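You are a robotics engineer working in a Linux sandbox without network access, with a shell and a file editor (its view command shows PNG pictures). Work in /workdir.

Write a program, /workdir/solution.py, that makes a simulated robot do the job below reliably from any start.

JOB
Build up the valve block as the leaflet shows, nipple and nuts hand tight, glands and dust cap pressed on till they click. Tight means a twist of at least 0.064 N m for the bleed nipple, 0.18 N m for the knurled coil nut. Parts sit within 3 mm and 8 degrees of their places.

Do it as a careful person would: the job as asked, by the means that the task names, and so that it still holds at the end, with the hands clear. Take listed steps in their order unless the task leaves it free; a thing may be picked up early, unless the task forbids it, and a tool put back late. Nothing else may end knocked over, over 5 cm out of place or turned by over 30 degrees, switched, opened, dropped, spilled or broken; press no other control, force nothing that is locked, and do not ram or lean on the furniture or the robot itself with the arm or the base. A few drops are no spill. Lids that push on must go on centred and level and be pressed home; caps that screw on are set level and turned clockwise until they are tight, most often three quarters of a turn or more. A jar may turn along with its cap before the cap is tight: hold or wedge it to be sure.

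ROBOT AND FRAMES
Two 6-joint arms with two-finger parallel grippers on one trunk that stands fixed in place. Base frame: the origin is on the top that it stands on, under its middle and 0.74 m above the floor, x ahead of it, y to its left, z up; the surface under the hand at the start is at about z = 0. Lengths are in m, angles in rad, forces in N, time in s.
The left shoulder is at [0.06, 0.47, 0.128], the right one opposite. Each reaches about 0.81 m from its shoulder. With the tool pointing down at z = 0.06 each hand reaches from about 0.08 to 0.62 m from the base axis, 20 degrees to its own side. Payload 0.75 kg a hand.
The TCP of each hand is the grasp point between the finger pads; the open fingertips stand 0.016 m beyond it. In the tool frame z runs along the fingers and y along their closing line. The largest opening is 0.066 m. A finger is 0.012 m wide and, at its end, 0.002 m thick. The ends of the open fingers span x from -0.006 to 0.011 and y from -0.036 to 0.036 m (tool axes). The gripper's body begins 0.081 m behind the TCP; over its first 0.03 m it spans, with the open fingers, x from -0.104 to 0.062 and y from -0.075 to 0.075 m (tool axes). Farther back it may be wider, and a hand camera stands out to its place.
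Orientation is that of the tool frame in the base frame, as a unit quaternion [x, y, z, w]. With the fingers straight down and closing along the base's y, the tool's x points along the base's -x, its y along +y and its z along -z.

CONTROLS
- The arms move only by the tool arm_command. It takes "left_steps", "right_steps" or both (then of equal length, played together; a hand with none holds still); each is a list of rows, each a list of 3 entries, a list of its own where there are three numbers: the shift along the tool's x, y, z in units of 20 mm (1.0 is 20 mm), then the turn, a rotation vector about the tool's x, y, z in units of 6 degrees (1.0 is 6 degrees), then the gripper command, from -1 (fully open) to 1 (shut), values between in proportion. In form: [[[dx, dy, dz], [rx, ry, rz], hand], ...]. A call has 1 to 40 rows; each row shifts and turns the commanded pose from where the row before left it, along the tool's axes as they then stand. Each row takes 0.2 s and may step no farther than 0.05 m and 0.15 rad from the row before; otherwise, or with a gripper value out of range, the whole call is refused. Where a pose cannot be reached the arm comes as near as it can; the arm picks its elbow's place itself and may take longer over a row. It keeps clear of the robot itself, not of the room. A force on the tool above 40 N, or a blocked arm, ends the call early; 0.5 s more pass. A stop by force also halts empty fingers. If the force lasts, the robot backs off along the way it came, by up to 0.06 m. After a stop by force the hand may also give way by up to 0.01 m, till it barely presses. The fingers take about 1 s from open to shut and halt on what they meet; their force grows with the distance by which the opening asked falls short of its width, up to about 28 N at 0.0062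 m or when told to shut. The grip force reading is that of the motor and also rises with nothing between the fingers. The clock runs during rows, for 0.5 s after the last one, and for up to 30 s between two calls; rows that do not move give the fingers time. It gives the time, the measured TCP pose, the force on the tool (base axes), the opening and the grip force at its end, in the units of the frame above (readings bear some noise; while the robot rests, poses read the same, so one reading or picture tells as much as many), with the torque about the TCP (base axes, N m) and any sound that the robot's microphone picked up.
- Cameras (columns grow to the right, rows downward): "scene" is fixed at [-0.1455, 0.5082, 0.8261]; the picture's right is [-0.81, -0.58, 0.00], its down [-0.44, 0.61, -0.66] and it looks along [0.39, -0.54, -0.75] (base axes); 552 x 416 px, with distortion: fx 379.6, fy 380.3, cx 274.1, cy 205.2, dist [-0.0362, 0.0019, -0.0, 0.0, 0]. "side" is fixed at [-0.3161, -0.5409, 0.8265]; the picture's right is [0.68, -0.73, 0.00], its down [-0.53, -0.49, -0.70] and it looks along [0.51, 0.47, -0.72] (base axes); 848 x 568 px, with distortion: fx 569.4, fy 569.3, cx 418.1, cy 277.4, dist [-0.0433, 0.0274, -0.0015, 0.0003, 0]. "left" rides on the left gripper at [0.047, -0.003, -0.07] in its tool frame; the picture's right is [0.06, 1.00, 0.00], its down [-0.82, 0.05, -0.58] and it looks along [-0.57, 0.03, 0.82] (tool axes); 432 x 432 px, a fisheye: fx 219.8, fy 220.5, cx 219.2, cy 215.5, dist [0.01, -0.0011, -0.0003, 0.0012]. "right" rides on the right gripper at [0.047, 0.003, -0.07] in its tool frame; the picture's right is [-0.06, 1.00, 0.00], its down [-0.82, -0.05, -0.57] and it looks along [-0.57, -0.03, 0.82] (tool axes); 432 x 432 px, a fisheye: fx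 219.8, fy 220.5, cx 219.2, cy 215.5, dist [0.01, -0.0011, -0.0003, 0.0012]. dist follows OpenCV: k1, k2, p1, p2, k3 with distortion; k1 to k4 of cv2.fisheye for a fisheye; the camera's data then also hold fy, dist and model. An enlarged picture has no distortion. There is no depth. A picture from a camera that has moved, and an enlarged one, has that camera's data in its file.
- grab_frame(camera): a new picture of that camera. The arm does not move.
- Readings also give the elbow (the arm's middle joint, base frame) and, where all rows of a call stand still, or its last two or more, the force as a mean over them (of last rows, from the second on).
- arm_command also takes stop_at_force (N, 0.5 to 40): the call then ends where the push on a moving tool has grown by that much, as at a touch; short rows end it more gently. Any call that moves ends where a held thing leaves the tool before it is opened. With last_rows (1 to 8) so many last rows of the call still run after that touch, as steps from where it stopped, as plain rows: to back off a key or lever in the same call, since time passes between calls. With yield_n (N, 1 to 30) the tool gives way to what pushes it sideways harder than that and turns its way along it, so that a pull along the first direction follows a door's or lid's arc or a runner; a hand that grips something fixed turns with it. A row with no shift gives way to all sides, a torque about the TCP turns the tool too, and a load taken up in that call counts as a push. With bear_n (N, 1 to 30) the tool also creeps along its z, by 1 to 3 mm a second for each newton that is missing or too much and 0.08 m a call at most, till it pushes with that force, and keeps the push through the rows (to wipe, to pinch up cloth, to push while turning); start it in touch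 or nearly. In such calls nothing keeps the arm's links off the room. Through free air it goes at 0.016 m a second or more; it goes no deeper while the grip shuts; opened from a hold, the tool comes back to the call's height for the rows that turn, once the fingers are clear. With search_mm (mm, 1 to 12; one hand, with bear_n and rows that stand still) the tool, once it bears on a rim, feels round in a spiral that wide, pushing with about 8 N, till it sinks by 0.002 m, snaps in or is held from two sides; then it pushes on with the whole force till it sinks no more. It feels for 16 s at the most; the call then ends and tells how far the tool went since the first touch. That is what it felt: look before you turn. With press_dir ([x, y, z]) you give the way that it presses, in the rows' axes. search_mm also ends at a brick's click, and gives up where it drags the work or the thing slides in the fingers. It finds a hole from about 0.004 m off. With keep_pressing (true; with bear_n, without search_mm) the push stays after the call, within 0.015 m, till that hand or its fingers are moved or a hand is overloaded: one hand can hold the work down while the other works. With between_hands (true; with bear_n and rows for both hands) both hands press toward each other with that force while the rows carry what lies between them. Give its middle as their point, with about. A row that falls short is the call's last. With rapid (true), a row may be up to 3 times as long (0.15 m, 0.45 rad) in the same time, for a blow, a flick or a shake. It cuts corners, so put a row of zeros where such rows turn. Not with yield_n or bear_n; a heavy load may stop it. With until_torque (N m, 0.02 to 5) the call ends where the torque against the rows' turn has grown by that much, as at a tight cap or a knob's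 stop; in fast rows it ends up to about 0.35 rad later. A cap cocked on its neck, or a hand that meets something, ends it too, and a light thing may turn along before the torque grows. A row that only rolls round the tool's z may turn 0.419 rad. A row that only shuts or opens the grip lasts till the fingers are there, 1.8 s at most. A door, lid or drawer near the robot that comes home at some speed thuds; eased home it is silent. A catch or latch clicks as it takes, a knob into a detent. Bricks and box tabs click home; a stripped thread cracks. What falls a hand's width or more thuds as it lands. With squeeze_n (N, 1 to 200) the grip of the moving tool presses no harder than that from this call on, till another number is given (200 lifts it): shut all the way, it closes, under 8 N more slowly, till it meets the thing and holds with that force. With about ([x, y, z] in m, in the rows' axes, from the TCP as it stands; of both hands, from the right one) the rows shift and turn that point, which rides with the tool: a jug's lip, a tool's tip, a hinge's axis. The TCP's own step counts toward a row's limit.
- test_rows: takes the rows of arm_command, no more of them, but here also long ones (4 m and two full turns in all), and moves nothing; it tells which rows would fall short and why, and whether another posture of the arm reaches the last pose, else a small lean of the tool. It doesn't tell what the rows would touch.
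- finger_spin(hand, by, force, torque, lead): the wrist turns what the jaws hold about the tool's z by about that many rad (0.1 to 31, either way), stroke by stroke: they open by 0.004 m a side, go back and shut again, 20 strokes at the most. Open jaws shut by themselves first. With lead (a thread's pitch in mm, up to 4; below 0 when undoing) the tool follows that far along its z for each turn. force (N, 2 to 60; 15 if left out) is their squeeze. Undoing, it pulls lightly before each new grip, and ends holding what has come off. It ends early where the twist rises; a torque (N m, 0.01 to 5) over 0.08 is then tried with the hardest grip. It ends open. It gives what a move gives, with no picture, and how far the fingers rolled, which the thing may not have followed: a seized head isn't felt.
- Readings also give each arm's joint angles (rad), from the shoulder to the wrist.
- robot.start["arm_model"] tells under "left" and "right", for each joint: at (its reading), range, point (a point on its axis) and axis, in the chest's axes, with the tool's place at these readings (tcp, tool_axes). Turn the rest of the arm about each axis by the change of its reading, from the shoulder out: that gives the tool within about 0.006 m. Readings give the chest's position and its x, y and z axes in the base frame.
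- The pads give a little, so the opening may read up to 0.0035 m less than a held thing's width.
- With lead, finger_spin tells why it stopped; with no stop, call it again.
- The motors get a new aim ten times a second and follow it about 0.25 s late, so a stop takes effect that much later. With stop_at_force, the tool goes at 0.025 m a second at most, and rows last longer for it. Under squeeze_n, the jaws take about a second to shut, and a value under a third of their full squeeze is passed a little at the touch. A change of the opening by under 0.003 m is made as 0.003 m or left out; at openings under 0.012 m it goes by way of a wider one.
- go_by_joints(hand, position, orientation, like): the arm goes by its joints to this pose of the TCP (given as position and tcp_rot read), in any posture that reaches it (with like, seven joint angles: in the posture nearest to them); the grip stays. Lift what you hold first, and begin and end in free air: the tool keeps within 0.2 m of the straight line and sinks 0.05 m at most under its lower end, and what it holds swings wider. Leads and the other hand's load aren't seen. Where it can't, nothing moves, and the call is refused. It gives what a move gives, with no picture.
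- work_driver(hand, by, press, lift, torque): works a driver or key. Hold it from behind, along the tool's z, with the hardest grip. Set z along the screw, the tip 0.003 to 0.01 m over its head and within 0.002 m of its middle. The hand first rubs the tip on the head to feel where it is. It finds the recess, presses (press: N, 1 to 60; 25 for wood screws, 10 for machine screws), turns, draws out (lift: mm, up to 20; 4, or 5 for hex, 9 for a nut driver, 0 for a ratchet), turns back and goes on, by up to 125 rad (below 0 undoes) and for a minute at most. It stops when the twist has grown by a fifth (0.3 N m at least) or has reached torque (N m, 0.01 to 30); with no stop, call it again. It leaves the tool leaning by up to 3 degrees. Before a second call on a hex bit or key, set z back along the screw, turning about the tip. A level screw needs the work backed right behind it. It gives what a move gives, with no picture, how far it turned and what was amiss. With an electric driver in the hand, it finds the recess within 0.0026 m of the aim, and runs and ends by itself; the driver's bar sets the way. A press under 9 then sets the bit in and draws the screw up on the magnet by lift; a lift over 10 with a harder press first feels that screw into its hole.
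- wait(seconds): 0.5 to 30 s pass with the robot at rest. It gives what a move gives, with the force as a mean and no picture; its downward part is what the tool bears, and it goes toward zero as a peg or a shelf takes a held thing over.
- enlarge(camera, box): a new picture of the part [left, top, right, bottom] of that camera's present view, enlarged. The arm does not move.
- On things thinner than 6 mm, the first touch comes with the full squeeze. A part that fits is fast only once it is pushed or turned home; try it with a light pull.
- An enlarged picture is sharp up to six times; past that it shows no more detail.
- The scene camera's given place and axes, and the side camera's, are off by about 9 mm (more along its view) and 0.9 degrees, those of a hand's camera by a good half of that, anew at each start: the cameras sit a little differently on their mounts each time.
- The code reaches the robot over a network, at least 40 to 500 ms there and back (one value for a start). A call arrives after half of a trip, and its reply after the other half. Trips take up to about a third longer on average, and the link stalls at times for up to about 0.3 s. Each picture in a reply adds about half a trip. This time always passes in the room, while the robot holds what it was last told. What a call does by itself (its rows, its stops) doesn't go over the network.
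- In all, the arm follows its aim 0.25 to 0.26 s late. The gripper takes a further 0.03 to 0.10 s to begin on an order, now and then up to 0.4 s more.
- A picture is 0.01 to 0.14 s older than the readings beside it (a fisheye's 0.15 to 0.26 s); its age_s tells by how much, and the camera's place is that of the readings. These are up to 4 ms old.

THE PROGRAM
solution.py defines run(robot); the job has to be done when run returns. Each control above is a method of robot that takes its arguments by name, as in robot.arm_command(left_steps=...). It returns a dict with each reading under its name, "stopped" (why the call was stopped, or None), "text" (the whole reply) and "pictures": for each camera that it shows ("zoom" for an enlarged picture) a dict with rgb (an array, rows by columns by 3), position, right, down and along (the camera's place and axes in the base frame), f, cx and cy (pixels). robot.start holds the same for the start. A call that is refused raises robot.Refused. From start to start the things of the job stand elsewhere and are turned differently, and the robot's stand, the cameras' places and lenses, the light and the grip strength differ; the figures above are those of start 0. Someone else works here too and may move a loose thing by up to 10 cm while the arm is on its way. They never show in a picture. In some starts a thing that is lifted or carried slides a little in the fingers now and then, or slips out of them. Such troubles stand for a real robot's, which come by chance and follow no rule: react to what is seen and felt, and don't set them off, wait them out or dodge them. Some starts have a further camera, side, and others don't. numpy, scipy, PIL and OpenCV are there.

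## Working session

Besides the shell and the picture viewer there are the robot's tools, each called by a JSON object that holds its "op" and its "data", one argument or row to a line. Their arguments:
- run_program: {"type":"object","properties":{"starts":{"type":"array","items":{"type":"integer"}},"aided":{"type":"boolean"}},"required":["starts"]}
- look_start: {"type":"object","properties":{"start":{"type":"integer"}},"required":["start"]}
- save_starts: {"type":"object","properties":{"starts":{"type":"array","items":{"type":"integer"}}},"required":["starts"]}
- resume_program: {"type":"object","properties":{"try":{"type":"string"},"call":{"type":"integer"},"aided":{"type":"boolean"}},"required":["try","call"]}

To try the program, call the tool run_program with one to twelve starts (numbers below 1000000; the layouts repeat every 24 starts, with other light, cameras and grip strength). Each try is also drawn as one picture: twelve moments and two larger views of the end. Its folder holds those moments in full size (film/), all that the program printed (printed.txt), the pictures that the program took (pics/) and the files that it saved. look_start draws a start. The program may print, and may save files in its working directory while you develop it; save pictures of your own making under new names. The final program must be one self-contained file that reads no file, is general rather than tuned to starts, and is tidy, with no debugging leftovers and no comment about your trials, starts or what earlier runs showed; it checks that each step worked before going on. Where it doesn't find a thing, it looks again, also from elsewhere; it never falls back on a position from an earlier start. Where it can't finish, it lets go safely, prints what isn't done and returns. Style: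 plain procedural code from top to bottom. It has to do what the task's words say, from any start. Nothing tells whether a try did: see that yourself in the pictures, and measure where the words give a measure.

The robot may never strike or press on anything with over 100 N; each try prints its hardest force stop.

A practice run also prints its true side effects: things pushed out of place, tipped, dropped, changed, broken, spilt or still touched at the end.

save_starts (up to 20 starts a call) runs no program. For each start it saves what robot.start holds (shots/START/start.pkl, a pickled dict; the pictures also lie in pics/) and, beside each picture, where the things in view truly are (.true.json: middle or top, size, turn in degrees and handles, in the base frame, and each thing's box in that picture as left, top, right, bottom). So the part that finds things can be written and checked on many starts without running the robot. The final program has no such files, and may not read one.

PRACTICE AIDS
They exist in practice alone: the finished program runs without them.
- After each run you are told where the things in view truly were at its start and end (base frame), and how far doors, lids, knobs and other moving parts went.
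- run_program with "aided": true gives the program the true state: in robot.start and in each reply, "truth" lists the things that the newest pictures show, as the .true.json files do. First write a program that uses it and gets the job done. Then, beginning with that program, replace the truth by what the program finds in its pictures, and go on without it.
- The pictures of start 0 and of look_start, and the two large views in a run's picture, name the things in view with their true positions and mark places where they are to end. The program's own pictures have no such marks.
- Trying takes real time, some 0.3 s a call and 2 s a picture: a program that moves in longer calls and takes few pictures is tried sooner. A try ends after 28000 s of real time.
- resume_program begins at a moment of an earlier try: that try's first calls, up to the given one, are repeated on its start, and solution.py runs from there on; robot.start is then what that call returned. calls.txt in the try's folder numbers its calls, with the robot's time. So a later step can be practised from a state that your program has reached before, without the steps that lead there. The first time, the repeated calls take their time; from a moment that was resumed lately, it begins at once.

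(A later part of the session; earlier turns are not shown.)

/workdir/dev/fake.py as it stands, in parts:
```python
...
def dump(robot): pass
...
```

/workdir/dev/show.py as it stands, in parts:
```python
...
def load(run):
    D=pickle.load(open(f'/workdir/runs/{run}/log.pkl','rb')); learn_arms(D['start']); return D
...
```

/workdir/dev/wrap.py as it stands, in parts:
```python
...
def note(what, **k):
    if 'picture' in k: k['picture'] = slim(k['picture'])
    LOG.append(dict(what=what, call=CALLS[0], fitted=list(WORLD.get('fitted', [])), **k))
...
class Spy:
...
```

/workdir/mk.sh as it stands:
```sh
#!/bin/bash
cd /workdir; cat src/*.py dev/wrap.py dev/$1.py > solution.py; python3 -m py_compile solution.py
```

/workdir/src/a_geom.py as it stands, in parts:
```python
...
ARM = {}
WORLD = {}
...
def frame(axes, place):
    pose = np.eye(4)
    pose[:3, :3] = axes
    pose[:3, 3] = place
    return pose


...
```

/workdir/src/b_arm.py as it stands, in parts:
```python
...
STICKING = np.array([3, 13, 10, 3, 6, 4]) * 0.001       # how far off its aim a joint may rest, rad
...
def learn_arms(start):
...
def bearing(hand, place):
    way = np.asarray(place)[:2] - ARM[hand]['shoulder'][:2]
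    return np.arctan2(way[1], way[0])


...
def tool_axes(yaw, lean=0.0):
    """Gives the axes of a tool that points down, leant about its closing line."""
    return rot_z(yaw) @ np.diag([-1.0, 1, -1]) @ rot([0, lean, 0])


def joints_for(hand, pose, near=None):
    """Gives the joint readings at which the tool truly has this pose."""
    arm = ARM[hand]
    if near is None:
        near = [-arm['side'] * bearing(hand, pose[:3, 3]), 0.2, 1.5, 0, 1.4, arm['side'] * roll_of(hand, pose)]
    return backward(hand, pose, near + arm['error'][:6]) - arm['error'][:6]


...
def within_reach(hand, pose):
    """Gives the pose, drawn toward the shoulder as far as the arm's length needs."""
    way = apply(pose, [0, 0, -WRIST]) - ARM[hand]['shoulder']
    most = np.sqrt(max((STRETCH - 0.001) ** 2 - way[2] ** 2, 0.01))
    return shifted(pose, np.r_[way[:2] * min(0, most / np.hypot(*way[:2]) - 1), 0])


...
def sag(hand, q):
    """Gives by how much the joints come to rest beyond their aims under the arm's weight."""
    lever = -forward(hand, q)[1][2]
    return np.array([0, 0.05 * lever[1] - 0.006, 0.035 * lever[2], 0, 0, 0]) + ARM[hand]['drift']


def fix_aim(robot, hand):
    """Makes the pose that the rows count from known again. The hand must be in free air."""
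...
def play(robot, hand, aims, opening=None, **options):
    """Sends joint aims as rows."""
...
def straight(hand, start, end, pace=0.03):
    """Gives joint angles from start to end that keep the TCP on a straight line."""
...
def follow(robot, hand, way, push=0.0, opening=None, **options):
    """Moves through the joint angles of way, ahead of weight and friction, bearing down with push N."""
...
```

```bash
cd /workdir && cat src/g_handle.py dev/exp4.py dev/wrap.py dev/embed.py dev/show.py dev/stat.py dev/mont.py t30.py
```

```text
# ---------------------------------------------------------------- taking a part

SPARE = 0.012       # how much wider than a part the jaws open
LEANS = (0, 0.12, -0.12, 0.25, -0.25, 0.38, -0.38)
FIRST_TURN = 1.3    # how far a threaded part is turned before it is first let go


def size_of(kind, name):
    return KINDS[kind][name] * MM


def height_of(kind):
    return KINDS[kind]['outline'][-1][1] * MM


def grasp_pose(kind, foot, yaw, lean):
    axes = tool_axes(yaw, lean)
    return frame(axes, foot + [0, 0, size_of(kind, 'tips') + 0.004 * abs(lean)] - axes @ PAD)


def spot_of(place, height):
    return apply(WORLD['block'], [*place, height])


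def hover_height(kind):
    """Gives the height at which a part waits over its place, clear of a plunger in the tube."""
    return size_of(kind, 'mouth') + (0.016 if kind in ('seal', 'coil', 'nut') else 0.009)


def grasp_yaws(part):
    if part['kind'] == 'nipple':
        return part['yaw'] + np.pi / 2 + np.arange(6) * np.pi / 3
    if part['kind'] == 'coil':
        return part['yaw'] + np.radians([s * 90 + d for s in (-1, 1) for d in range(-30, 31, 10)])
    return np.radians(np.arange(0, 360, 15))


def choices_for(part, place, hand, lean):
    """Gives the ways in which a hand can take a part and fit it at this lean, each with its cost."""
    kind = part['kind']
    points = hand_points(size_of(kind, 'width') + SPARE)
    around_part, around_place = standing_things(skip=part), standing_things([place], part)
    if part['foot'][2] > 0.005:
        around_part = around_part[around_part[:, 2] > RACK_TOP]
    hover, seat = spot_of(place, hover_height(kind)), spot_of(place, size_of(kind, 'seat'))

    def cost(low, high, yaw, things):
        pose = grasp_pose(kind, low, yaw, lean)
        if min(reach_left(hand, pose), reach_left(hand, grasp_pose(kind, high, yaw, lean))) < 0:
            return np.inf
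        room = clearance(apply(pose, points), things, low[2] > RACK_TOP + 0.005 or low is seat)
        return discomfort(room) + 0.05 * abs(roll_of(hand, pose))

    def cost_of_fitting(yaw):
        if kind not in THREADS:
            return cost(seat, hover, yaw, around_place)
        if wrap(yaw - bearing(hand, seat)) - FIRST_TURN < -np.pi:
            return np.inf
        return max(cost(seat, hover, yaw - turn, around_place) for turn in np.linspace(0, FIRST_TURN, 4))

    taking = [(cost(part['foot'], part['foot'] + [0, 0, 0.04], yaw, around_part), yaw) for yaw in grasp_yaws(part)]
    taking = [choice for choice in taking if choice[0] < np.inf]
    if kind == 'coil':
        turn = yaw_of(WORLD['block']) - part['yaw']
        pairs = [(a, (cost_of_fitting(a[1] + turn), a[1] + turn)) for a in taking]
    else:
        fitting = [(cost_of_fitting(yaw), yaw) for yaw in np.radians(np.arange(0, 360, 15)) if taking]
        pairs = [(a, b) for a in taking for b in fitting]
    return [dict(part=part, hand=hand, lean=lean, take=take, put=put,
                 cost=4 * abs(lean) + cost_a + cost_b + 0.5 * (WORLD['busy'] != hand)
                 + 0.05 * abs(wrap(take - bearing(hand, part['foot'])) - wrap(put - bearing(hand, seat))))
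            for (cost_a, take), (cost_b, put) in pairs if cost_b < np.inf]


def plan(robot, parts, place, hands=HANDS):
    """Chooses a part, the hand, its lean and its yaws for taking and for fitting."""
    choices = [how for part in parts for hand in hands for lean in LEANS for how in choices_for(part, place, hand, lean)]
    barred = []
    for how in sorted(choices, key=lambda how: how['cost']):
        part = how['part']
        poses = [grasp_pose(part['kind'], part['foot'], how['take'], how['lean']),
                 grasp_pose(part['kind'], spot_of(place, size_of(part['kind'], 'seat')), how['put'], how['lean'])]
        for pose in poses:
            if (how['hand'], pose.tolist()) in barred or not allowed(robot, how['hand'], pose):
                barred.append((how['hand'], pose.tolist()))
                break
        else:
            return how
    raise Trouble('it is out of reach')


def look_at_part(robot, hand, part, yaw):
    """Measures a part where it stands."""
    kind = part['kind']
    travel(robot, hand, viewpoint(hand, part['foot'], 0.213 + max(0, part['foot'][2] - 0.04), 0.03, yaw),
           opening=size_of(kind, 'width') + SPARE)
    picture = photograph_around(robot, hand, extent(kind, upright(part['foot'])), 0.016)
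    pose, share = measure(picture, kind, part['foot'], part['yaw'], 90)
    note('look', kind=kind, pose=pose, share=share, picture=picture, foot=part['foot'])
    if share < 0.2:
        raise Trouble('it is not where it was')
    part['foot'], part['yaw'] = np.r_[pose[:2, 3], part['foot'][2]], yaw_of(pose)


def reach_down(robot, hand, kind, grasp, depth, point=PAD):
    """Brings the open fingers down round a part from depth above the grasp."""
    above = within_reach(hand, shifted(grasp, [0, 0, depth + 0.008]))
    travel(robot, hand, above, opening=size_of(kind, 'width') + SPARE)
    settle(robot, hand, joints_for(hand, above), point, 0.0015, 0.002, 2)
    go(robot, hand, grasp, 0.005)
    note('down', miss=miss_of(hand, joints_for(hand, grasp), point))
    creep(robot, hand, joints_for(hand, grasp), point, 0.002, 0.0015)
    note('down', miss=miss_of(hand, joints_for(hand, grasp), point))


def shut_on(robot, hand, kind):
    width = set_fingers(robot, hand, 0, squeeze_n=KINDS[kind]['squeeze'])
    if abs(width - size_of(kind, 'width') + 0.001) > 0.004:
        raise Trouble('the fingers missed it')


def rise(robot, hand, by, pace=0.006):
    go(robot, hand, within_reach(hand, shifted(true_tool(hand), [0, 0, by])), pace)


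def take(robot, how):
    """Grips a part and lifts it. Gives its pose in the tool's frame."""
    hand, part = how['hand'], how['part']
    kind = part['kind']
    reach_down(robot, hand, kind, grasp_pose(kind, part['foot'], how['take'], how['lean']),
               height_of(kind) - size_of(kind, 'tips'))
    shut_on(robot, hand, kind)
    held = inverse(true_tool(hand)) @ upright(part['foot'], part['yaw'])
    held[1, 3] -= apply(held, [0, 0, size_of(kind, 'tips')])[1]
    note('grip', kind=kind, width=ARM[hand]['reply'][hand + '_opening'], held=held)
    WORLD['parts'] = [other for other in WORLD['parts'] if other is not part]
    rise(robot, hand, 0.03)
    return held


def let_go(robot, hand, kind):
    ease(robot, hand)
    set_fingers(robot, hand, size_of(kind, 'width') + SPARE)
    rise(robot, hand, height_of(kind) - size_of(kind, 'tips') + 0.01)


# ---------------------------------------------------------------- fitting a part

def look_at_held(robot, hand, kind, held):
    """Measures the part in the fingers. Gives its pose in the tool's frame."""
    picture = photograph_around(robot, hand, extent(kind, true_tool(hand) @ held), 0.006)
    lens = inverse(true_mount(hand))
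    pinch = upright([0, 0, size_of(kind, 'tips')], -yaw_of(np.diag([-1, 1, -1]) @ held[:3, :3]))
    whole = part_model(kind)

    def model(eye):
        points, directions = whole(apply(pinch, eye))
        return apply(inverse(pinch), points), directions @ pinch[:3, :3]

    expected = lens @ held @ pinch
    seen = slid(picture, expected, model, 25, LEVEL)
    seen, share = fit(picture, seen, model, (0.002, 0.001, 0.0005, 0.01, 0.03, 0.03), (6, 4, 3, 2, 2), expected)
    now = inverse(lens) @ seen @ inverse(pinch)
    note('held', kind=kind, before=held, now=now, share=share, picture=picture, pose=true_tool(hand) @ now,
         change=inverse(expected) @ seen, hand=hand, mount=true_mount(hand))
    return now


def block_in(picture):
    """Gives the block's pose as it shows in this picture."""
    seen, share = fit(picture, inverse(picture['pose']) @ WORLD['block'], block_model,
                      (0.001, 0.001, 0.0005, 0.003, 0.003, 0.004), (5, 4, 3, 2, 2))
    note('block', share=share, picture=picture, pose=picture['pose'] @ seen,
         change=inverse(WORLD['block']) @ picture['pose'] @ seen)
    return picture['pose'] @ seen if share > 0.5 else WORLD['block']


def look_at_block(robot, hand, place, cover):
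    """Gives the block's pose as this hand's camera sees it now, past the points of cover."""
    corners = [(place[0] + x, y, BLOCK_TOP) for x in (-0.05, 0.05) for y in (-0.05, 0.05)]
    picture = photograph_around(robot, hand, apply(WORLD['block'], corners), 0.02)
    pixels = project(picture, apply(inverse(picture['pose']), cover))
    cv2.fillConvexPoly(picture['fingers'], cv2.convexHull(pixels.astype(np.int32)), 1)
    return block_in(picture)


def foot_height(hand, held):
    return (true_tool(hand) @ held)[2, 3]


def enter(robot, hand, kind, held, goal):
    """Sets the held part's foot over the pose goal and lowers it by the shoulder alone, so that it keeps its line."""
    arm, foot = ARM[hand], held[:3, 3]
    over = swung_to(hand, joints_for(hand, goal @ inverse(held), arm['q']), foot, hover_height(kind))
    shiver(robot, hand, over, np.ones(6))
    settle(robot, hand, over, foot, 0.0025, 0.004)
    take_aim(robot, hand, foot, goal[:3, 3])
    start = arm['q']
    rest = start - sag(hand, start) + SLIDING * [0, 1, 0, 0, 0, 0]
    level = foot_height(hand, held)
    for depth in (0.004, 0.007, 0.01):
        levels = np.linspace(level, goal[2, 3] - depth, 2 + int((level - goal[2, 3] + depth) / 0.002))[1:]
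        play(robot, hand, [rest + swung_to(hand, start, foot, level) - start for level in levels])
        level = levels[-1]
        note('enter', gap=(true_tool(hand) @ held)[:3, 3] - goal[:3, 3])
        if foot_height(hand, held) < goal[2, 3] - 0.003:
            return True
    return False


def lower(robot, hand, held, goal, height):
    """Moves the held part's foot straight down to this height. Gives how far it stays above it."""
    go(robot, hand, shifted(goal, [0, 0, height - goal[2, 3]]) @ inverse(held), 0.004)
    note('lower', to=height, gap=(true_tool(hand) @ held)[:3, 3] - np.r_[goal[:2, 3], 0])
    return foot_height(hand, held) - height


def press_till_click(robot, hand):
    for force in (8, 14, 20, 26):
        bear_down(robot, hand, force)
        if 'snap' in ARM[hand]['reply']['text'] or 'click' in ARM[hand]['reply']['text']:
            return True
    return False


def slide_home(robot, hand, kind, held, goal):
    """Lowers a part that has entered its place. Tells whether it got to its seat."""
    seat = size_of(kind, 'seat') + (0.002 if kind in ('plunger', 'seal') + CLICKING else 0)
    start = foot_height(hand, held)
    for height in np.linspace(start, seat, 2 + int(abs(start - seat) / 0.014))[1:]:
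        if lower(robot, hand, held, goal, height) > 0.004:
            bear_down(robot, hand, 5)
            if foot_height(hand, held) > height + 0.004:
                return False
    if kind in CLICKING:
        set_fingers(robot, hand, 0, squeeze_n=200)
        WORLD['fast'] = press_till_click(robot, hand)
    return True


def swing(robot, hand, pose, centre, angle, pitch=0.0, push=0.0):
    """Turns the tool from pose about the upright through centre, following a thread. Gives the last pose."""
    way, q = [], ARM[hand]['q']
    count = int(abs(angle) / 0.13) + 1
    for _ in range(count):
        pose = shifted(turned(pose, centre, angle / count), [0, 0, pitch * MM * angle / count / (2 * np.pi)])
        q = joints_for(hand, pose, q)
        way.append(q)
    follow(robot, hand, way, push)
    return pose


def start_thread(robot, hand, kind, held, goal):
    """Gives a threaded part its first turn. Tells whether it then holds against a light pull."""
    swing(robot, hand, true_tool(hand), goal[:3, 3], -FIRST_TURN, THREADS[kind]['pitch'], 2)
    low = foot_height(hand, held)
    bear_down(robot, hand, -4)
    note('pull', low=low, z=foot_height(hand, held))
    WORLD['turned'] = FIRST_TURN
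    return foot_height(hand, held) < low + 0.003


def put_in(robot, how, place, held):
    """Carries the held part over its place and sets it in, with a few tries."""
    hand, kind = how['hand'], how['part']['kind']
    hover = grasp_pose(kind, spot_of(place, hover_height(kind)), how['put'], how['lean'])
    travel(robot, hand, hover, size_of(kind, 'tips'))
    for aside in ((0, 0), (0, 0), (0.8, 0), (-0.8, 0), (0, 0.8), (0, -0.8)):
        held = look_at_held(robot, hand, kind, held)
        block = look_at_block(robot, hand, place, extent(kind, true_tool(hand) @ held))
        mouth = apply(block, [*(place + np.array(aside) * MM), size_of(kind, 'mouth')])
        goal = upright(mouth, yaw_of(block) if kind == 'coil' else yaw_of(hover @ held))
        entered = enter(robot, hand, kind, held, goal)
        if start_thread(robot, hand, kind, held, goal) if kind in THREADS else (
                entered and slide_home(robot, hand, kind, held, goal)):
            let_go(robot, hand, kind)
            return
        go(robot, hand, shifted(true_tool(hand), [0, 0, hover_height(kind) - foot_height(hand, held)]), 0.005)
        go(robot, hand, hover, 0.005)
    raise Trouble('it would not go in')


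def fetch(robot, kind, place):
    """Takes a loose part of this kind and puts it in its place."""
    how = plan(robot, [part for part in WORLD['parts'] if part['kind'] == kind], place)
    make_way(robot, how['hand'])
    look_at_part(robot, how['hand'], how['part'], how['take'])
    how = plan(robot, [how['part']], place, [how['hand']])
    note('plan', kind=kind, **{k: v for k, v in how.items() if k != 'part'})
    put_in(robot, how, place, take(robot, how))


# ---------------------------------------------------------------- screwing

AXLE = np.array([0.002, 0, PAD[2]])     # where a screw's axis lies between the fingertips
SPARE_TURNING = 0.008


def screwing_pose(hand, kind, centre, roll):
    axes = tool_axes(bearing(hand, centre) + roll)
    return frame(axes, np.r_[centre[:2], THREADS[kind]['tips'] * MM] - axes @ AXLE)


def free_arc(hand, kind, place):
    """Gives the longest range of rolls in which the hand can turn round a threaded part."""
    things, points = standing_things([place]), hand_points(size_of(kind, 'width') + SPARE_TURNING)
    best, first = (0, 0), None
    for roll in np.arange(-2.6, 2.61, 0.1):
        pose = screwing_pose(hand, kind, spot_of(place, 0), roll)
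        if reach_left(hand, shifted(pose, [0, 0, 0.02])) < 0 or clearance(apply(pose, points), things, True) < 0.002:
            first = None
            continue
        first = roll if first is None else first
        best = max(best, (first, roll), key=lambda arc: arc[1] - arc[0])
    return best


def screwing_hand(kind, place):
    def liking(hand):
        low, high = free_arc(hand, kind, place)
        return high - low + (hand == WORLD['busy'])
    return max(HANDS, key=liking)


def tighten(robot, hand, kind, place, seen):
    """Screws a started part down, stroke by stroke, till the wrist feels that it is tight."""
    arm, thread, centre = ARM[hand], THREADS[kind], seen[:3, 3]
    low, high = free_arc(hand, kind, place)
    roll = high - (high + bearing(hand, centre) - yaw_of(seen) - np.pi / 2) % thread['flats']
    note('arc', low=low, high=high, roll=roll)
    reach_down(robot, hand, kind, screwing_pose(hand, kind, centre, roll),
               centre[2] + height_of(kind) - thread['tips'] * MM, AXLE)
    running, hits = [0.04], 0
    for _ in range(60):
        shut_on(robot, hand, kind)
        pose = true_tool(hand)
        while roll > low + 0.01 and hits < 3:
            step = min(roll - low, 0.05 if hits else np.clip(thread['turn'] - WORLD['turned'], 0.125, 2.1))
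            pose = swing(robot, hand, pose, centre, -step, thread['pitch'])
            roll, WORLD['turned'] = roll - step, WORLD['turned'] + step
            running.append(arm['reply'][hand + '_wrist_torque'][2])
            hits = hits + 1 if running[-1] - np.median(running) > thread['twist'] else 0
            note('twist', turned=WORLD['turned'], twist=running[-1], z=apply(true_tool(hand), AXLE)[2])
        ease(robot, hand)
        set_fingers(robot, hand, size_of(kind, 'width') + SPARE_TURNING)
        if hits >= 3 or WORLD['turned'] > thread['turn'] + 16:
            break
        back = (high - roll) // thread['flats'] * thread['flats']
        pose = swing(robot, hand, screwing_pose(hand, kind, centre, roll), centre, back)
        creep(robot, hand, joints_for(hand, pose, arm['q']), AXLE, 0.002, 0.002)
        roll += back
    rise(robot, hand, 0.025)
    WORLD['fast'] = hits >= 3


NAMES={'piston':'piston','piston gland':'gland','bleed nipple':'nipple','dust cap':'cap','valve plunger':'plunger','coil seal':'seal','solenoid coil':'coil','knurled coil nut':'nut'}
def aided_survey(robot):
    first=len(LOG)
    for hand in (WORLD['busy'],[h for h in HANDS if h!=WORLD['busy']][0]): survey_pictures(robot,hand)
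    WORLD['parts']=[]
    for l in LOG[first:][::-1]:
        for t in (l['out'].get('truth') or []) if l['what']=='call' else []:
            if t['name'] not in NAMES: continue
            k=NAMES[t['name']]; foot=np.r_[t['centre'][:2],KINDS[k]['rest']*MM]; yaw=np.radians(t['yaw'])
            if k=='coil': foot[:2]-=(rot_z(yaw)@[0,.005,0])[:2]
            x,y,_=apply(inverse(WORLD['block']),foot)
            if abs(x)<.086 and abs(y)<.05 or t.get('tilt',0)>10: continue
            if all(np.linalg.norm(p['foot'][:2]-foot[:2])>.02 for p in WORLD['parts']):
                WORLD['parts'].append(dict(kind=k,foot=foot,yaw=yaw))
                if KINDS[k]['rest']: WORLD['racks'].append((*foot[:2],.03 if k!='seal' else .02,.036))
    note('found',parts=[dict(p) for p in WORLD['parts']]); print(len(WORLD['parts']),'parts')
def inspect(robot,hand,kind,place,z):
    make_way(robot,hand); foot=spot_of(place,z)
    travel(robot,hand,viewpoint(hand,foot,max(.213,z+height_of(kind)+.11),.07),opening=FULLY_OPEN)
    picture=photograph_around(robot,hand,extent(kind,upright(foot)),.025)
    note('after',kind=kind,foot=foot,place=place,picture=picture,block=WORLD['block'])
    return picture,foot
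def assemble(robot,kind,place):
    for attempt in range(3):
        try:
            WORLD['fast']=False
            if not any(p['kind']==kind for p in WORLD['parts']): aided_survey(robot)
            fetch(robot,kind,place)
            if kind in THREADS:
                hand=screwing_hand(kind,place); picture,foot=inspect(robot,hand,kind,place,.047 if kind=='nipple' else .0997)
                seen=upright(foot)
                if kind=='nipple': seen,share=measure(picture,kind,foot,0,8); seen[:3,3]=foot
                tighten(robot,hand,kind,place,seen)
            inspect(robot,WORLD['busy'],kind,place,size_of(kind,'seat'))
            if kind in THREADS or kind in CLICKING:
                if not WORLD['fast']: print(kind,place,'not fast')
            WORLD['fitted'].append((kind,place)); checkpoint(kind); return
        except Trouble as e:
            print(CALLS[0],kind,place,'trouble:',e); note('trouble',kind=kind,why=str(e)); checkpoint('trouble'); hand=WORLD['busy']
            set_fingers(robot,hand,FULLY_OPEN if kind=='coil' else size_of(kind,'width')+SPARE); rise(robot,hand,.03); aided_survey(robot)
    raise Trouble('gave up')
def run(robot):
    robot=Spy(robot); learn_arms(robot.start); WORLD.update(parts=[],racks=[],fitted=[],views=[])
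    try:
        for hand in HANDS: fix_aim(robot,hand)
        WORLD['busy']='right'
        for hand in HANDS: calibrate_hand(robot,hand)
        aided_survey(robot); checkpoint('survey')
        for kind in KINDS:
            for place in KINDS[kind]['places']: assemble(robot,kind,place)
        park(robot,WORLD['busy'])
    except Exception: print(traceback.format_exc()[-500:])
    finally: dump(robot)
import pickle, time, traceback
np.set_printoptions(precision=2, suppress=True, linewidth=200)
LOG = []
def slim(p): return {k: v for k, v in p.items() if k not in ('soft', 'edges', 'fingers', 'colours')}
def note(what, **k):
    if 'picture' in k: k['picture'] = slim(k['picture'])
    LOG.append(dict(what=what, call=CALLS[0], fitted=list(WORLD.get('fitted', [])), **k))
CALLS = [0]
class Spy:
    def __init__(s, r): s.r = r; s.start = r.start; s.Refused = r.Refused
    def __getattr__(s, name):
        def f(**k):
            try: out = getattr(s.r, name)(**k)
            except s.Refused as e:
                LOG.append(dict(what='refused', name=name, args=k, text=str(e), call=CALLS[0])); raise
            CALLS[0] += 1
            LOG.append(dict(what='call', name=name, call=CALLS[0], args={a: (len(b) if a.endswith('steps') else b) for a, b in k.items()}, out=out,
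                            aim={h: ARM[h]['aim'] for h in ARM}))
            return out
        return f
def checkpoint(tag):
    LOG.append(dict(what='state', tag=tag, call=CALLS[0], state=pickle.dumps(({h: {k: v for k, v in a.items() if k != 'lens'} for h, a in ARM.items()}, WORLD))))
def dump(robot):
    pickle.dump(dict(log=LOG, start=robot.start), open('log.pkl', 'wb'))
def restore(robot):
    import base64, zlib
    S=pickle.loads(zlib.decompress(base64.b85decode(STATES)))
    def gap(s):
        if 'left_joint angles' in robot.start: return sum(np.abs(np.array(robot.start[h+'_joint angles'])[JOINTS]-s[0][h]['q']).sum() for h in HANDS)
        C=camera_pose(robot.start['pictures']['zoom']); ARM.update(s[0])
        return min(np.abs(forward(h,s[0][h]['q'])[0]@s[0][h]['mount']-C).sum() for h in HANDS)
    A,W,X=min(S,key=gap); ARM.update(A); WORLD.update(W)
    for h in HANDS: ARM[h]['lens']['rgb']=np.zeros((432,432,3),np.uint8)
    return X
def truth_near(reply,place,name):
    c=[t for t in reply.get('truth') or [] if name in t['name'] and np.hypot(t['centre'][0]-place[0],t['centre'][1]-place[1])<.02]
    return c[0] if c else None
"""append checkpoints to solution.py: embed.py run:call ..."""
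import pickle,sys,base64,zlib
S=[]
for a in sys.argv[1:]:
    run,call=a.split(':'); D=pickle.load(open(f'/workdir/runs/{run}/log.pkl','rb'))
    l=[l for l in D['log'] if l['what']=='state' and l['call']==int(call)][-1]
    A,W=pickle.loads(l['state'])
    for h in A:
        if 'lens' not in A[h]: A[h]['lens']={k:v for k,v in D['start']['pictures'][h].items() if k!='rgb'}
        A[h]['lens'].pop('rgb',None)
        A[h]['reply']={k:v for k,v in A[h]['reply'].items() if k not in('pictures','truth')}; A[h]['sounds']=''
    S.append((A,W,l.get('extra')))
open('/workdir/solution.py','a').write('\nSTATES=%r\n'%base64.b85encode(zlib.compress(pickle.dumps(S))))
import pickle,sys,re,glob
for f in sorted(glob.glob('/workdir/src/*.py')): exec(open(f).read())
np.set_printoptions(precision=1,suppress=True,linewidth=220)
def load(run):
    D=pickle.load(open(f'/workdir/runs/{run}/log.pkl','rb')); learn_arms(D['start']); return D
def extra(t):
    keep=[l for l in t.split('\n') if l and not re.match(r'(clock|left_|right_|chest|left joints allow|right joints allow)',l)]
    return ' | '.join(keep)
def show(run,verbose=False,a=0,b=9999):
    D=load(run); last=None
    for l in D['log']:
        w=l['what']
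        if w=='call' and l['name'] not in('enlarge','test_rows'):
            o=l['out']; h=l['args'].get('hand') or [k for k in l['args'] if k.endswith('steps')][0][:-6] if l['name']!='wait' else 'left'; last=(o,h)
        if not a<=l['call']<=b: continue
        if w=='call':
            if l['name'] in('enlarge','test_rows'): continue
            x=extra(o['text'])
            if verbose: print(l['call'],'%.0f'%o['clock'],l['name'][:3],list(l['args'].values()) if l['name']=='arm_command' else '',np.array(o[h+'_position'])*1000,np.array(o[h+'_force']),'%.2f'%o[h+'_wrist_torque'][2],'%.1f %.0f'%(o[h+'_opening']*1000,o[h+'_finger_force']),x)
            elif x: print(l['call'],l['name'],x)
        elif w in('survey','state','shiver','found','after') or w=='twist' and not verbose: 
            if w=='state': print(l['call'],'---',l['tag'])
        else:
            s=[]
            for k,v in l.items():
                if k in('what','call','fitted','picture','sunk','before','now','foot','mount','hand') or k=='pose' and w!='look' and w!='check': continue
                if isinstance(v,np.ndarray) and v.shape==(4,4): v=np.r_[v[:3,3]*1000,np.degrees(rotvec(v[:3,:3]))] if k!='held' else v[:3,3]*1000
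                elif isinstance(v,np.ndarray): v=v*1000
                elif isinstance(v,float): v='%.1f'%(v*1000) if k in('width','to','z','low') else '%.2f'%v
                s.append('%s=%s'%(k,v))
            if w in('lower','bear','enter') and last: s.append('F=%s'%np.array(last[0][last[1]+'_force']))
            print(l['call'],w,*s)
if __name__=='__main__':
    a=sys.argv[1:]; show(a[0],len(a)>1 and a[1]=='v',*map(int,a[2:]))
from show import *
def stat(run):
    D=pickle.load(open(f'/workdir/runs/{run}/log.pkl','rb')); line=''
    for l in D['log']:
        w=l['what']
        if w=='plan': print(line) if line else 0; line='%4d %-7s%s l%+.2f c%.1f '%(l['call'],l['kind'],l['hand'][0],l['lean'],l['cost'])
        elif w=='down': dn=l['miss']*1000
        elif w=='grip': line+='dn%.0f/%+.0f '%(np.hypot(*dn[:2]),dn[2])
        elif w=='held': c=l['change']; line+='| h%.2f(%.0f,%.0f,%.0f) '%(l['share'],c[0,3]*1000,c[2,3]*1000,np.degrees(rotvec(c[:3,:3]))[1])
        elif w=='aim': line+='a%d '%l['tries']
        elif w=='enter': g=l['gap']*1000; line+='e%.1f/%+.0f '%(np.hypot(*g[:2]),g[2])
        elif w=='lower': last=l
        elif w=='pull': line+='pull%+.1f '%((l['z']-l['low'])*1000)
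        elif w=='twist': tw=l
        elif w=='trouble': line+='TROUBLE '+l['why'][:50]+' '
        elif w=='state' and l['tag'] in THREADS: line+='turned %.1f tw %.2f '%(tw['turned'],tw['twist'])
        elif w=='call' and 'heard' in l['out']['text']: line+=re.search(r'heard: (.*)',l['out']['text']).group(1)+' '
    print(line)
if __name__=='__main__':
    for r in sys.argv[1:]: print(r); stat(r)
import sys, cv2, numpy as np
def mont(files, cols, size=None, out='v/a.png'):
    ims=[cv2.imread(f) if isinstance(f,str) else f for f in files]
    if size is None: size=ims[0].shape[1]
    h=int(ims[0].shape[0]*size/ims[0].shape[1])
    ims=[cv2.resize(i,(size,h),interpolation=cv2.INTER_AREA) for i in ims]
    for f,i in zip(files,ims):
        if isinstance(f,str): cv2.putText(i,f.split('/')[-1][:-4],(3,12),0,0.4,(0,255,255),1)
    while len(ims)%cols: ims.append(np.zeros_like(ims[0]))
    cv2.imwrite(out,np.vstack([np.hstack(ims[i:i+cols]) for i in range(0,len(ims),cols)]))
if __name__=='__main__':
    mont(sys.argv[3:],int(sys.argv[1]),int(sys.argv[2]))
from dev.show import *
run=sys.argv[1]; a,b=map(int,sys.argv[2:4])
D=load(run); prev=None
for l in D['log']:
    if l['what']=='call' and l['name']=='arm_command':
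        h=[k for k in l['args'] if k.endswith('steps')][0][:-6]
        if prev is not None and prev[0]==h and a<=prev[3]<=b:
            q=prev[1]; print(prev[3],prev[4],'q',q*1000,'lag',(q-l['aim'][h])*1000,'F',prev[2][:3])
        o=l['out']; take_reply(h,o); prev=(h,ARM[h]['q'].copy(),np.r_[o[h+'_force'],o[h+'_wrist_torque']],l['call'],l['args'][h+'_steps'])
```

```bash
cd /workdir && cat > dev/exp5.py <<'EOF'
VARIANTS={'A':(12,1,2.0,.6),'B':(12,1,3.5,.6),'C':(10,2,1.8,.6),'D':(22,1,3.2,.8),'E':(16,2,1.8,.7),'F':(36,1,3.0,.6)}
def run(robot):
    robot=Spy(robot); learn_arms(robot.start); WORLD.update(parts=[],racks=[],fitted=[],views=[])
    rng=np.random.default_rng(0)
    try:
        hand='left'; fix_aim(robot,hand); arm=ARM[hand]
        for pi,(x,y) in enumerate(((.2,.08),(.25,-.03))):
            pose=frame(tool_axes(bearing(hand,[x,y])+.5),[x,y,.16]); goal=joints_for(hand,within_reach(hand,pose))
            follow(robot,hand,straight(hand,arm['q'],goal))
            middle=goal-sag(hand,goal)
            for v,(n,rows,a,b) in VARIANTS.items():
                for k in range(4):
                    s=rng.choice([-1,1],6) if k%2==0 else -s
                    off=middle+s*STICKING*2.5
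                    sw=[middle+STICKING*size*(-1)**i for i,size in enumerate(np.linspace(a,b,n)) for _ in range(rows)]
                    play(robot,hand,[off]*3+sw+[middle])
                    note('test',p=pi,v=v,s=s,d=arm['q']-middle)
    except Exception: print(traceback.format_exc()[-500:])
    finally: dump(robot)
EOF
./mk.sh exp5
```

```text
(no output)
```

{"op": "run_program", "data": {
  "starts": [0,7,3]
}}

```text
start 0: the program ran to its end; ended at 329 s after 59 calls; force stops 0; side effects: none; picture: runs/014_start0/film.png
truly, at the start (base frame, m): piston middle [0.083, 0.174, 0.025], turned -103.0 degrees; piston middle [0.069, 0.245, 0.025], turned -79.0 degrees; valve plunger middle [0.283, 0.318, 0.035], turned -111.0 degrees; coil seal middle [0.295, -0.215, 0.033], turned -83.0 degrees; solenoid coil middle [0.255, -0.061, 0.02], turned -88.0 degrees; valve plunger middle [0.269, 0.281, 0.035], turned -111.0 degrees; coil seal middle [0.302, -0.27, 0.033], turned -83.0 degrees; solenoid coil middle [0.199, -0.264, 0.02], turned -93.0 degrees; valve plunger middle [0.254, 0.243, 0.035], turned -111.0 degrees; coil seal middle [0.308, -0.326, 0.033], turned -83.0 degrees; solenoid coil middle [0.14, -0.347, 0.02], turned -58.0 degrees; piston gland middle [0.115, 0.108, 0.009], turned -82.0 degrees; piston gland middle [0.141, 0.284, 0.009], turned -67.0 degrees; bleed nipple middle [0.24, 0.206, 0.037], turned -111.0 degrees; dust cap middle [0.076, 0.287, 0.008], turned -119.0 degrees; knurled coil nut middle [0.128, -0.256, 0.011], turned -117.0 degrees
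truly, at the end (base frame, m): piston middle [0.083, 0.174, 0.025], turned -103.0 degrees; piston middle [0.069, 0.245, 0.025], turned -79.0 degrees; valve plunger middle [0.283, 0.318, 0.035], turned -111.0 degrees; coil seal middle [0.295, -0.215, 0.033], turned -83.0 degrees; solenoid coil middle [0.255, -0.061, 0.02], turned -88.0 degrees; valve plunger middle [0.269, 0.281, 0.035], turned -111.0 degrees; coil seal middle [0.302, -0.27, 0.033], turned -83.0 degrees; solenoid coil middle [0.199, -0.264, 0.02], turned -93.0 degrees; valve plunger middle [0.254, 0.243, 0.035], turned -111.0 degrees; coil seal middle [0.308, -0.326, 0.033], turned -83.0 degrees; solenoid coil middle [0.14, -0.347, 0.02], turned -58.0 degrees; piston gland middle [0.115, 0.108, 0.009], turned -82.0 degrees; piston gland middle [0.141, 0.284, 0.009], turned -67.0 degrees; bleed nipple middle [0.24, 0.206, 0.037], turned -111.0 degrees; dust cap middle [0.076, 0.287, 0.008], turned -119.0 degrees; knurled coil nut middle [0.128, -0.256, 0.011], turned -117.0 degrees

start 7: the program ran to its end; ended at 340 s after 59 calls; force stops 0; side effects: none; picture: runs/014_start7/film.png
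truly, at the start (base frame, m): piston middle [0.308, -0.08, 0.025], turned 104.0 degrees; piston middle [0.225, -0.109, 0.025], turned 114.0 degrees; valve plunger middle [0.066, -0.267, 0.035], turned 88.0 degrees; coil seal middle [0.04, 0.123, 0.033], turned 106.0 degrees; solenoid coil middle [0.29, 0.063, 0.02], turned 112.0 degrees; valve plunger middle [0.068, -0.227, 0.035], turned 88.0 degrees; coil seal middle [0.024, 0.177, 0.033], turned 106.0 degrees; solenoid coil middle [0.214, 0.16, 0.02], turned 53.0 degrees; valve plunger middle [0.069, -0.187, 0.035], turned 88.0 degrees; coil seal middle [0.009, 0.231, 0.033], turned 106.0 degrees; solenoid coil middle [0.168, 0.361, 0.02], turned 64.0 degrees; piston gland middle [0.166, -0.178, 0.009], turned 115.0 degrees; piston gland middle [0.173, -0.251, 0.009], turned 77.0 degrees; bleed nipple middle [0.07, -0.147, 0.037], turned 88.0 degrees; dust cap middle [0.144, -0.324, 0.008], turned 55.0 degrees; knurled coil nut middle [0.361, 0.194, 0.011], turned 95.0 degrees
truly, at the end (base frame, m): piston middle [0.308, -0.08, 0.025], turned 104.0 degrees; piston middle [0.225, -0.109, 0.025], turned 114.0 degrees; valve plunger middle [0.066, -0.267, 0.035], turned 88.0 degrees; coil seal middle [0.04, 0.123, 0.033], turned 106.0 degrees; solenoid coil middle [0.29, 0.063, 0.02], turned 112.0 degrees; valve plunger middle [0.068, -0.227, 0.035], turned 88.0 degrees; coil seal middle [0.024, 0.177, 0.033], turned 106.0 degrees; solenoid coil middle [0.214, 0.16, 0.02], turned 53.0 degrees; valve plunger middle [0.069, -0.187, 0.035], turned 88.0 degrees; coil seal middle [0.009, 0.231, 0.033], turned 106.0 degrees; solenoid coil middle [0.168, 0.361, 0.02], turned 64.0 degrees; piston gland middle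 [0.166, -0.178, 0.009], turned 115.0 degrees; piston gland middle [0.173, -0.251, 0.009], turned 77.0 degrees; bleed nipple middle [0.07, -0.147, 0.037], turned 88.0 degrees; dust cap middle [0.144, -0.324, 0.008], turned 55.0 degrees; knurled coil nut middle [0.361, 0.194, 0.011], turned 95.0 degrees

start 3: the program ran to its end; ended at 334 s after 59 calls; force stops 0; side effects: none; picture: runs/014_start3/film.png
truly, at the start (base frame, m): piston middle [0.197, -0.099, 0.025], turned 68.0 degrees; piston middle [0.265, -0.308, 0.025], turned 54.0 degrees; valve plunger middle [0.044, -0.271, 0.035], turned 107.0 degrees; coil seal middle [0.066, 0.217, 0.033], turned 127.0 degrees; solenoid coil middle [0.196, 0.091, 0.02], turned 63.0 degrees; valve plunger middle [0.032, -0.233, 0.035], turned 107.0 degrees; coil seal middle [0.032, 0.261, 0.033], turned 127.0 degrees; solenoid coil middle [0.272, 0.077, 0.02], turned 94.0 degrees; valve plunger middle [0.02, -0.194, 0.035], turned 107.0 degrees; coil seal middle [-0.002, 0.305, 0.033], turned 127.0 degrees; solenoid coil middle [0.169, 0.251, 0.02], turned 67.0 degrees; piston gland middle [0.264, -0.209, 0.009], turned 104.0 degrees; piston gland middle [0.155, -0.248, 0.009], turned 52.0 degrees; bleed nipple middle [0.009, -0.156, 0.037], turned 107.0 degrees; dust cap middle [0.252, -0.361, 0.008], turned 129.0 degrees; knurled coil nut middle [0.137, 0.164, 0.011], turned 79.0 degrees
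truly, at the end (base frame, m): piston middle [0.197, -0.099, 0.025], turned 68.0 degrees; piston middle [0.265, -0.308, 0.025], turned 54.0 degrees; valve plunger middle [0.044, -0.271, 0.035], turned 107.0 degrees; coil seal middle [0.066, 0.217, 0.033], turned 127.0 degrees; solenoid coil middle [0.196, 0.091, 0.02], turned 63.0 degrees; valve plunger middle [0.032, -0.233, 0.035], turned 107.0 degrees; coil seal middle [0.032, 0.261, 0.033], turned 127.0 degrees; solenoid coil middle [0.272, 0.077, 0.02], turned 94.0 degrees; valve plunger middle [0.02, -0.194, 0.035], turned 107.0 degrees; coil seal middle [-0.002, 0.305, 0.033], turned 127.0 degrees; solenoid coil middle [0.169, 0.251, 0.02], turned 67.0 degrees; piston gland middle [0.264, -0.209, 0.009], turned 104.0 degrees; piston gland middle [0.155, -0.248, 0.009], turned 52.0 degrees; bleed nipple middle [0.009, -0.156, 0.037], turned 107.0 degrees; dust cap middle [0.252, -0.361, 0.008], turned 129.0 degrees; knurled coil nut middle [0.137, 0.164, 0.011], turned 79.0 degrees
```

```bash
cd /workdir && cat > t31.py <<'EOF'
from dev.show import *
for s in (0,7,3):
    D=load('014_start%d'%s); T=[l for l in D['log'] if l['what']=='test']
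    for p in (0,1):
        print('start',s,'pose',p)
        for v in 'ABCDEF':
            t=[l for l in T if l['p']==p and l['v']==v]; d=np.array([l['d'] for l in t])*1000; sg=np.array([l['s'] for l in t])
            print(' ',v,'mean',d.mean(0),'mem',(d*sg).mean(0),'sd',d.std(0))
EOF
python3 t31.py
```

```text
start 0 pose 0
  A mean [ 0.4 14.1  9.1 -1.  -1.1  2. ] mem [-0.3  1.2  0.5  0.5 -2.6  3.1] sd [0.4 2.  1.5 0.6 3.7 3.1]
  B mean [ 2.5 14.3  8.3 -0.1 -2.1  3. ] mem [ 0.4  0.8 -1.6 -0.4 -1.4 -0.2] sd [0.4 2.  2.5 0.7 1.8 2. ]
  C mean [ 2.8 16.2  5.5 -0.3 -0.2  1.4] mem [-0.7 -0.8  1.8 -0.2 -2.7 -1.5] sd [1.8 1.8 3.7 1.8 3.7 2.2]
  D mean [ 1.3 13.3 11.  -1.  -5.3  0.9] mem [-0.3 -2.4 -0.5 -0.4 -0.7  0.1] sd [0.3 2.9 1.2 0.7 1.6 2.2]
  E mean [-0.7 18.4  6.  -0.9 -3.3  0.2] mem [-0.3 -0.6  0.3 -0.8 -0.4  2.8] sd [1.  1.7 1.3 1.  3.4 2.9]
  F mean [-1.5 17.4  3.7 -1.6  3.1 -4.5] mem [-0.6 -3.3 -0.6  0.4 -1.4  1.7] sd [1.4 3.8 2.9 1.4 1.7 1.8]
start 0 pose 1
  A mean [-1.4 24.8  3.4 -1.4  3.  -4.7] mem [-0.3  3.1  3.6  0.9  0.7  1.1] sd [1.1 4.6 3.8 1.4 2.2 1.8]
  B mean [-2.4 25.8 -3.3 -1.3  4.4 -3.4] mem [ 0.7  1.8  3.2  1.9 -1.   1.9] sd [1.3 2.1 5.4 2.  2.8 2.6]
  C mean [ -1.5  28.5 -20.7  -0.9  12.5  -2.6] mem [-1.7  0.7 -0.3  1.3 -5.  -1.7] sd [2.3 3.3 9.1 1.8 6.1 2. ]
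  D mean [-2.  28.4 -7.7 -2.   7.9 -2.4] mem [-0.7 -0.2 -8.9  0.8  3.8  0.3] sd [0.7 4.  8.9 1.2 3.9 0.5]
  E mean [ -1.2  30.3 -13.3  -1.4   8.8   2.1] mem [-1.1  0.2  0.6  0.1  0.2 -1.3] sd [1.4 2.9 3.3 0.9 1.  2.7]
  F mean [  0.3  33.1 -12.4  -2.8   6.7   3.5] mem [-0.4  3.5  3.2 -0.1 -1.4  1.1] sd [0.9 4.4 9.3 0.3 5.4 2.1]
start 7 pose 0
  A mean [ 0.6 14.8  6.9 -0.5  0.   1. ] mem [ 0.9  1.9 -1.5  0.1 -0.2  0.6] sd [1.1 1.9 2.5 0.2 2.3 2.9]
  B mean [ 0.6 16.7  6.6 -1.3 -1.  -0.2] mem [ 0.4 -1.5 -0.2  0.   0.   0.2] sd [1.6 2.8 2.7 0.7 1.3 3.8]
  C mean [ 1.8 14.3  6.8 -1.4 -1.   1.8] mem [-0.6  0.4 -2.5 -0.2  0.7 -1.1] sd [1.1 1.8 3.4 0.8 2.8 3.2]
  D mean [-0.4 18.1  7.3 -1.  -0.6 -0.6] mem [ 1.4  1.9 -1.7 -0.3  1.4  0.5] sd [1.9 3.7 6.1 0.8 2.  4.4]
  E mean [ 0.3 20.3  0.1 -2.5  2.  -1.1] mem [-1.4 -1.2  0.4  0.4 -0.5 -0.7] sd [2.2 1.3 2.7 0.4 1.3 2.9]
  F mean [-2.8 19.7 -0.2  1.   3.5 -6. ] mem [-0.8 -3.7 -0.3 -0.1  1.1  0.4] sd [1.2 3.8 2.8 1.1 3.9 0.8]
start 7 pose 1
  A mean [ -1.6  32.6 -18.6   1.1  13.1  -3.8] mem [-0.3  0.   3.3  0.4  0.4  0.8] sd [1.  1.2 6.1 0.6 2.6 1.3]
  B mean [  0.2  32.4 -12.9   0.7  11.2  -3.9] mem [ 0.9  1.8 -4.6 -1.2 -1.3 -0.3] sd [1.1 6.  8.8 1.3 3.2 0.7]
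  C mean [ -1.6  33.4 -11.7   0.3   8.8  -3.2] mem [-0.4  2.7 -3.5  0.4  2.   0.3] sd [0.8 5.4 6.3 0.8 3.2 0.5]
  D mean [ -0.5  32.7 -12.2   0.1  10.9  -3. ] mem [ 0.3  0.6  1.3  0.5 -0.6 -0.2] sd [1.5 2.2 5.9 0.8 4.2 0.5]
  E mean [  2.3  32.4 -14.3  -1.5   8.6   2.1] mem [ 0.2  0.4  0.7  0.2 -1.6  1.4] sd [0.6 0.9 1.9 0.9 2.3 1.9]
  F mean [  2.5  39.  -19.3  -0.9  12.5   4.7] mem [-0.4  4.2  2.2  0.3  2.2 -0.5] sd [0.4 6.1 6.5 0.6 2.9 1.3]
start 3 pose 0
  A mean [ 0.4 13.8  8.9 -0.1 -1.5  2.2] mem [ 0.4  2.4 -0.6  0.6  0.1 -0.1] sd [0.4 2.4 0.9 0.8 1.8 1.4]
  B mean [ 1.  14.6  9.   0.6 -1.1  0. ] mem [-0.4 -0.6  1.8  0.3  0.   0. ] sd [0.6 1.  2.2 1.2 1.3 1.3]
  C mean [ 2.2 13.5  7.4  0.1 -1.3  1.7] mem [ 0.1 -1.   0.3  0.3  0.6 -0.5] sd [0.9 1.8 1.1 1.5 1.9 2.5]
  D mean [ 2.7 13.   7.6 -0.6 -0.6  4.3] mem [-0.1 -0.2  1.6  1.  -0.2 -0.4] sd [0.5 0.9 1.6 1.5 2.3 0.6]
  E mean [ 0.9 14.   4.4 -1.   1.   2.1] mem [ 0.9 -0.6 -0.6  0.5 -0.7  1.1] sd [1.5 0.9 3.8 0.8 2.1 1.5]
  F mean [-1.8 15.8  3.4 -0.2  2.9 -1. ] mem [ 0.  -1.7 -3.1  1.   0.1  1.2] sd [0.3 1.7 3.1 1.4 1.2 2.1]
start 3 pose 1
  A mean [-1.9 25.3 -9.1  0.6 11.2 -1.3] mem [ 0.1  5.5 -0.1  0.1 -0.7  0.3] sd [0.5 5.5 1.7 1.  2.2 1.4]
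  B mean [-1.5 29.3 -8.5 -1.2  9.7 -1.1] mem [ 0.   1.  -0.   0.   1.  -0.1] sd [0.1 3.  2.7 1.  3.7 1.2]
  C mean [ -1.5  30.7 -14.7  -0.4   8.9  -2.3] mem [ 0.1  0.5 -4.3 -1.  -0.5  0.6] sd [0.5 3.1 5.2 1.4 3.7 2.3]
  D mean [ 0.  31.3 -9.5 -1.3  8.2  1.1] mem [-0.1 -1.1 -1.2  0.8 -0.2  2.1] sd [0.2 1.7 5.  1.2 3.4 2.3]
  E mean [-0.2 30.3 -8.  -1.4  1.4  2.8] mem [ 0.4  0.2  1.9  1.  -0.9  1.7] sd [0.8 2.2 6.5 1.6 4.6 2.7]
  F mean [ 0.5 32.6 -7.3 -1.9  0.8  4.1] mem [0.1 0.2 3.  0.4 0.4 1.8] sd [0.6 3.2 3.3 0.8 1.8 2.7]
```

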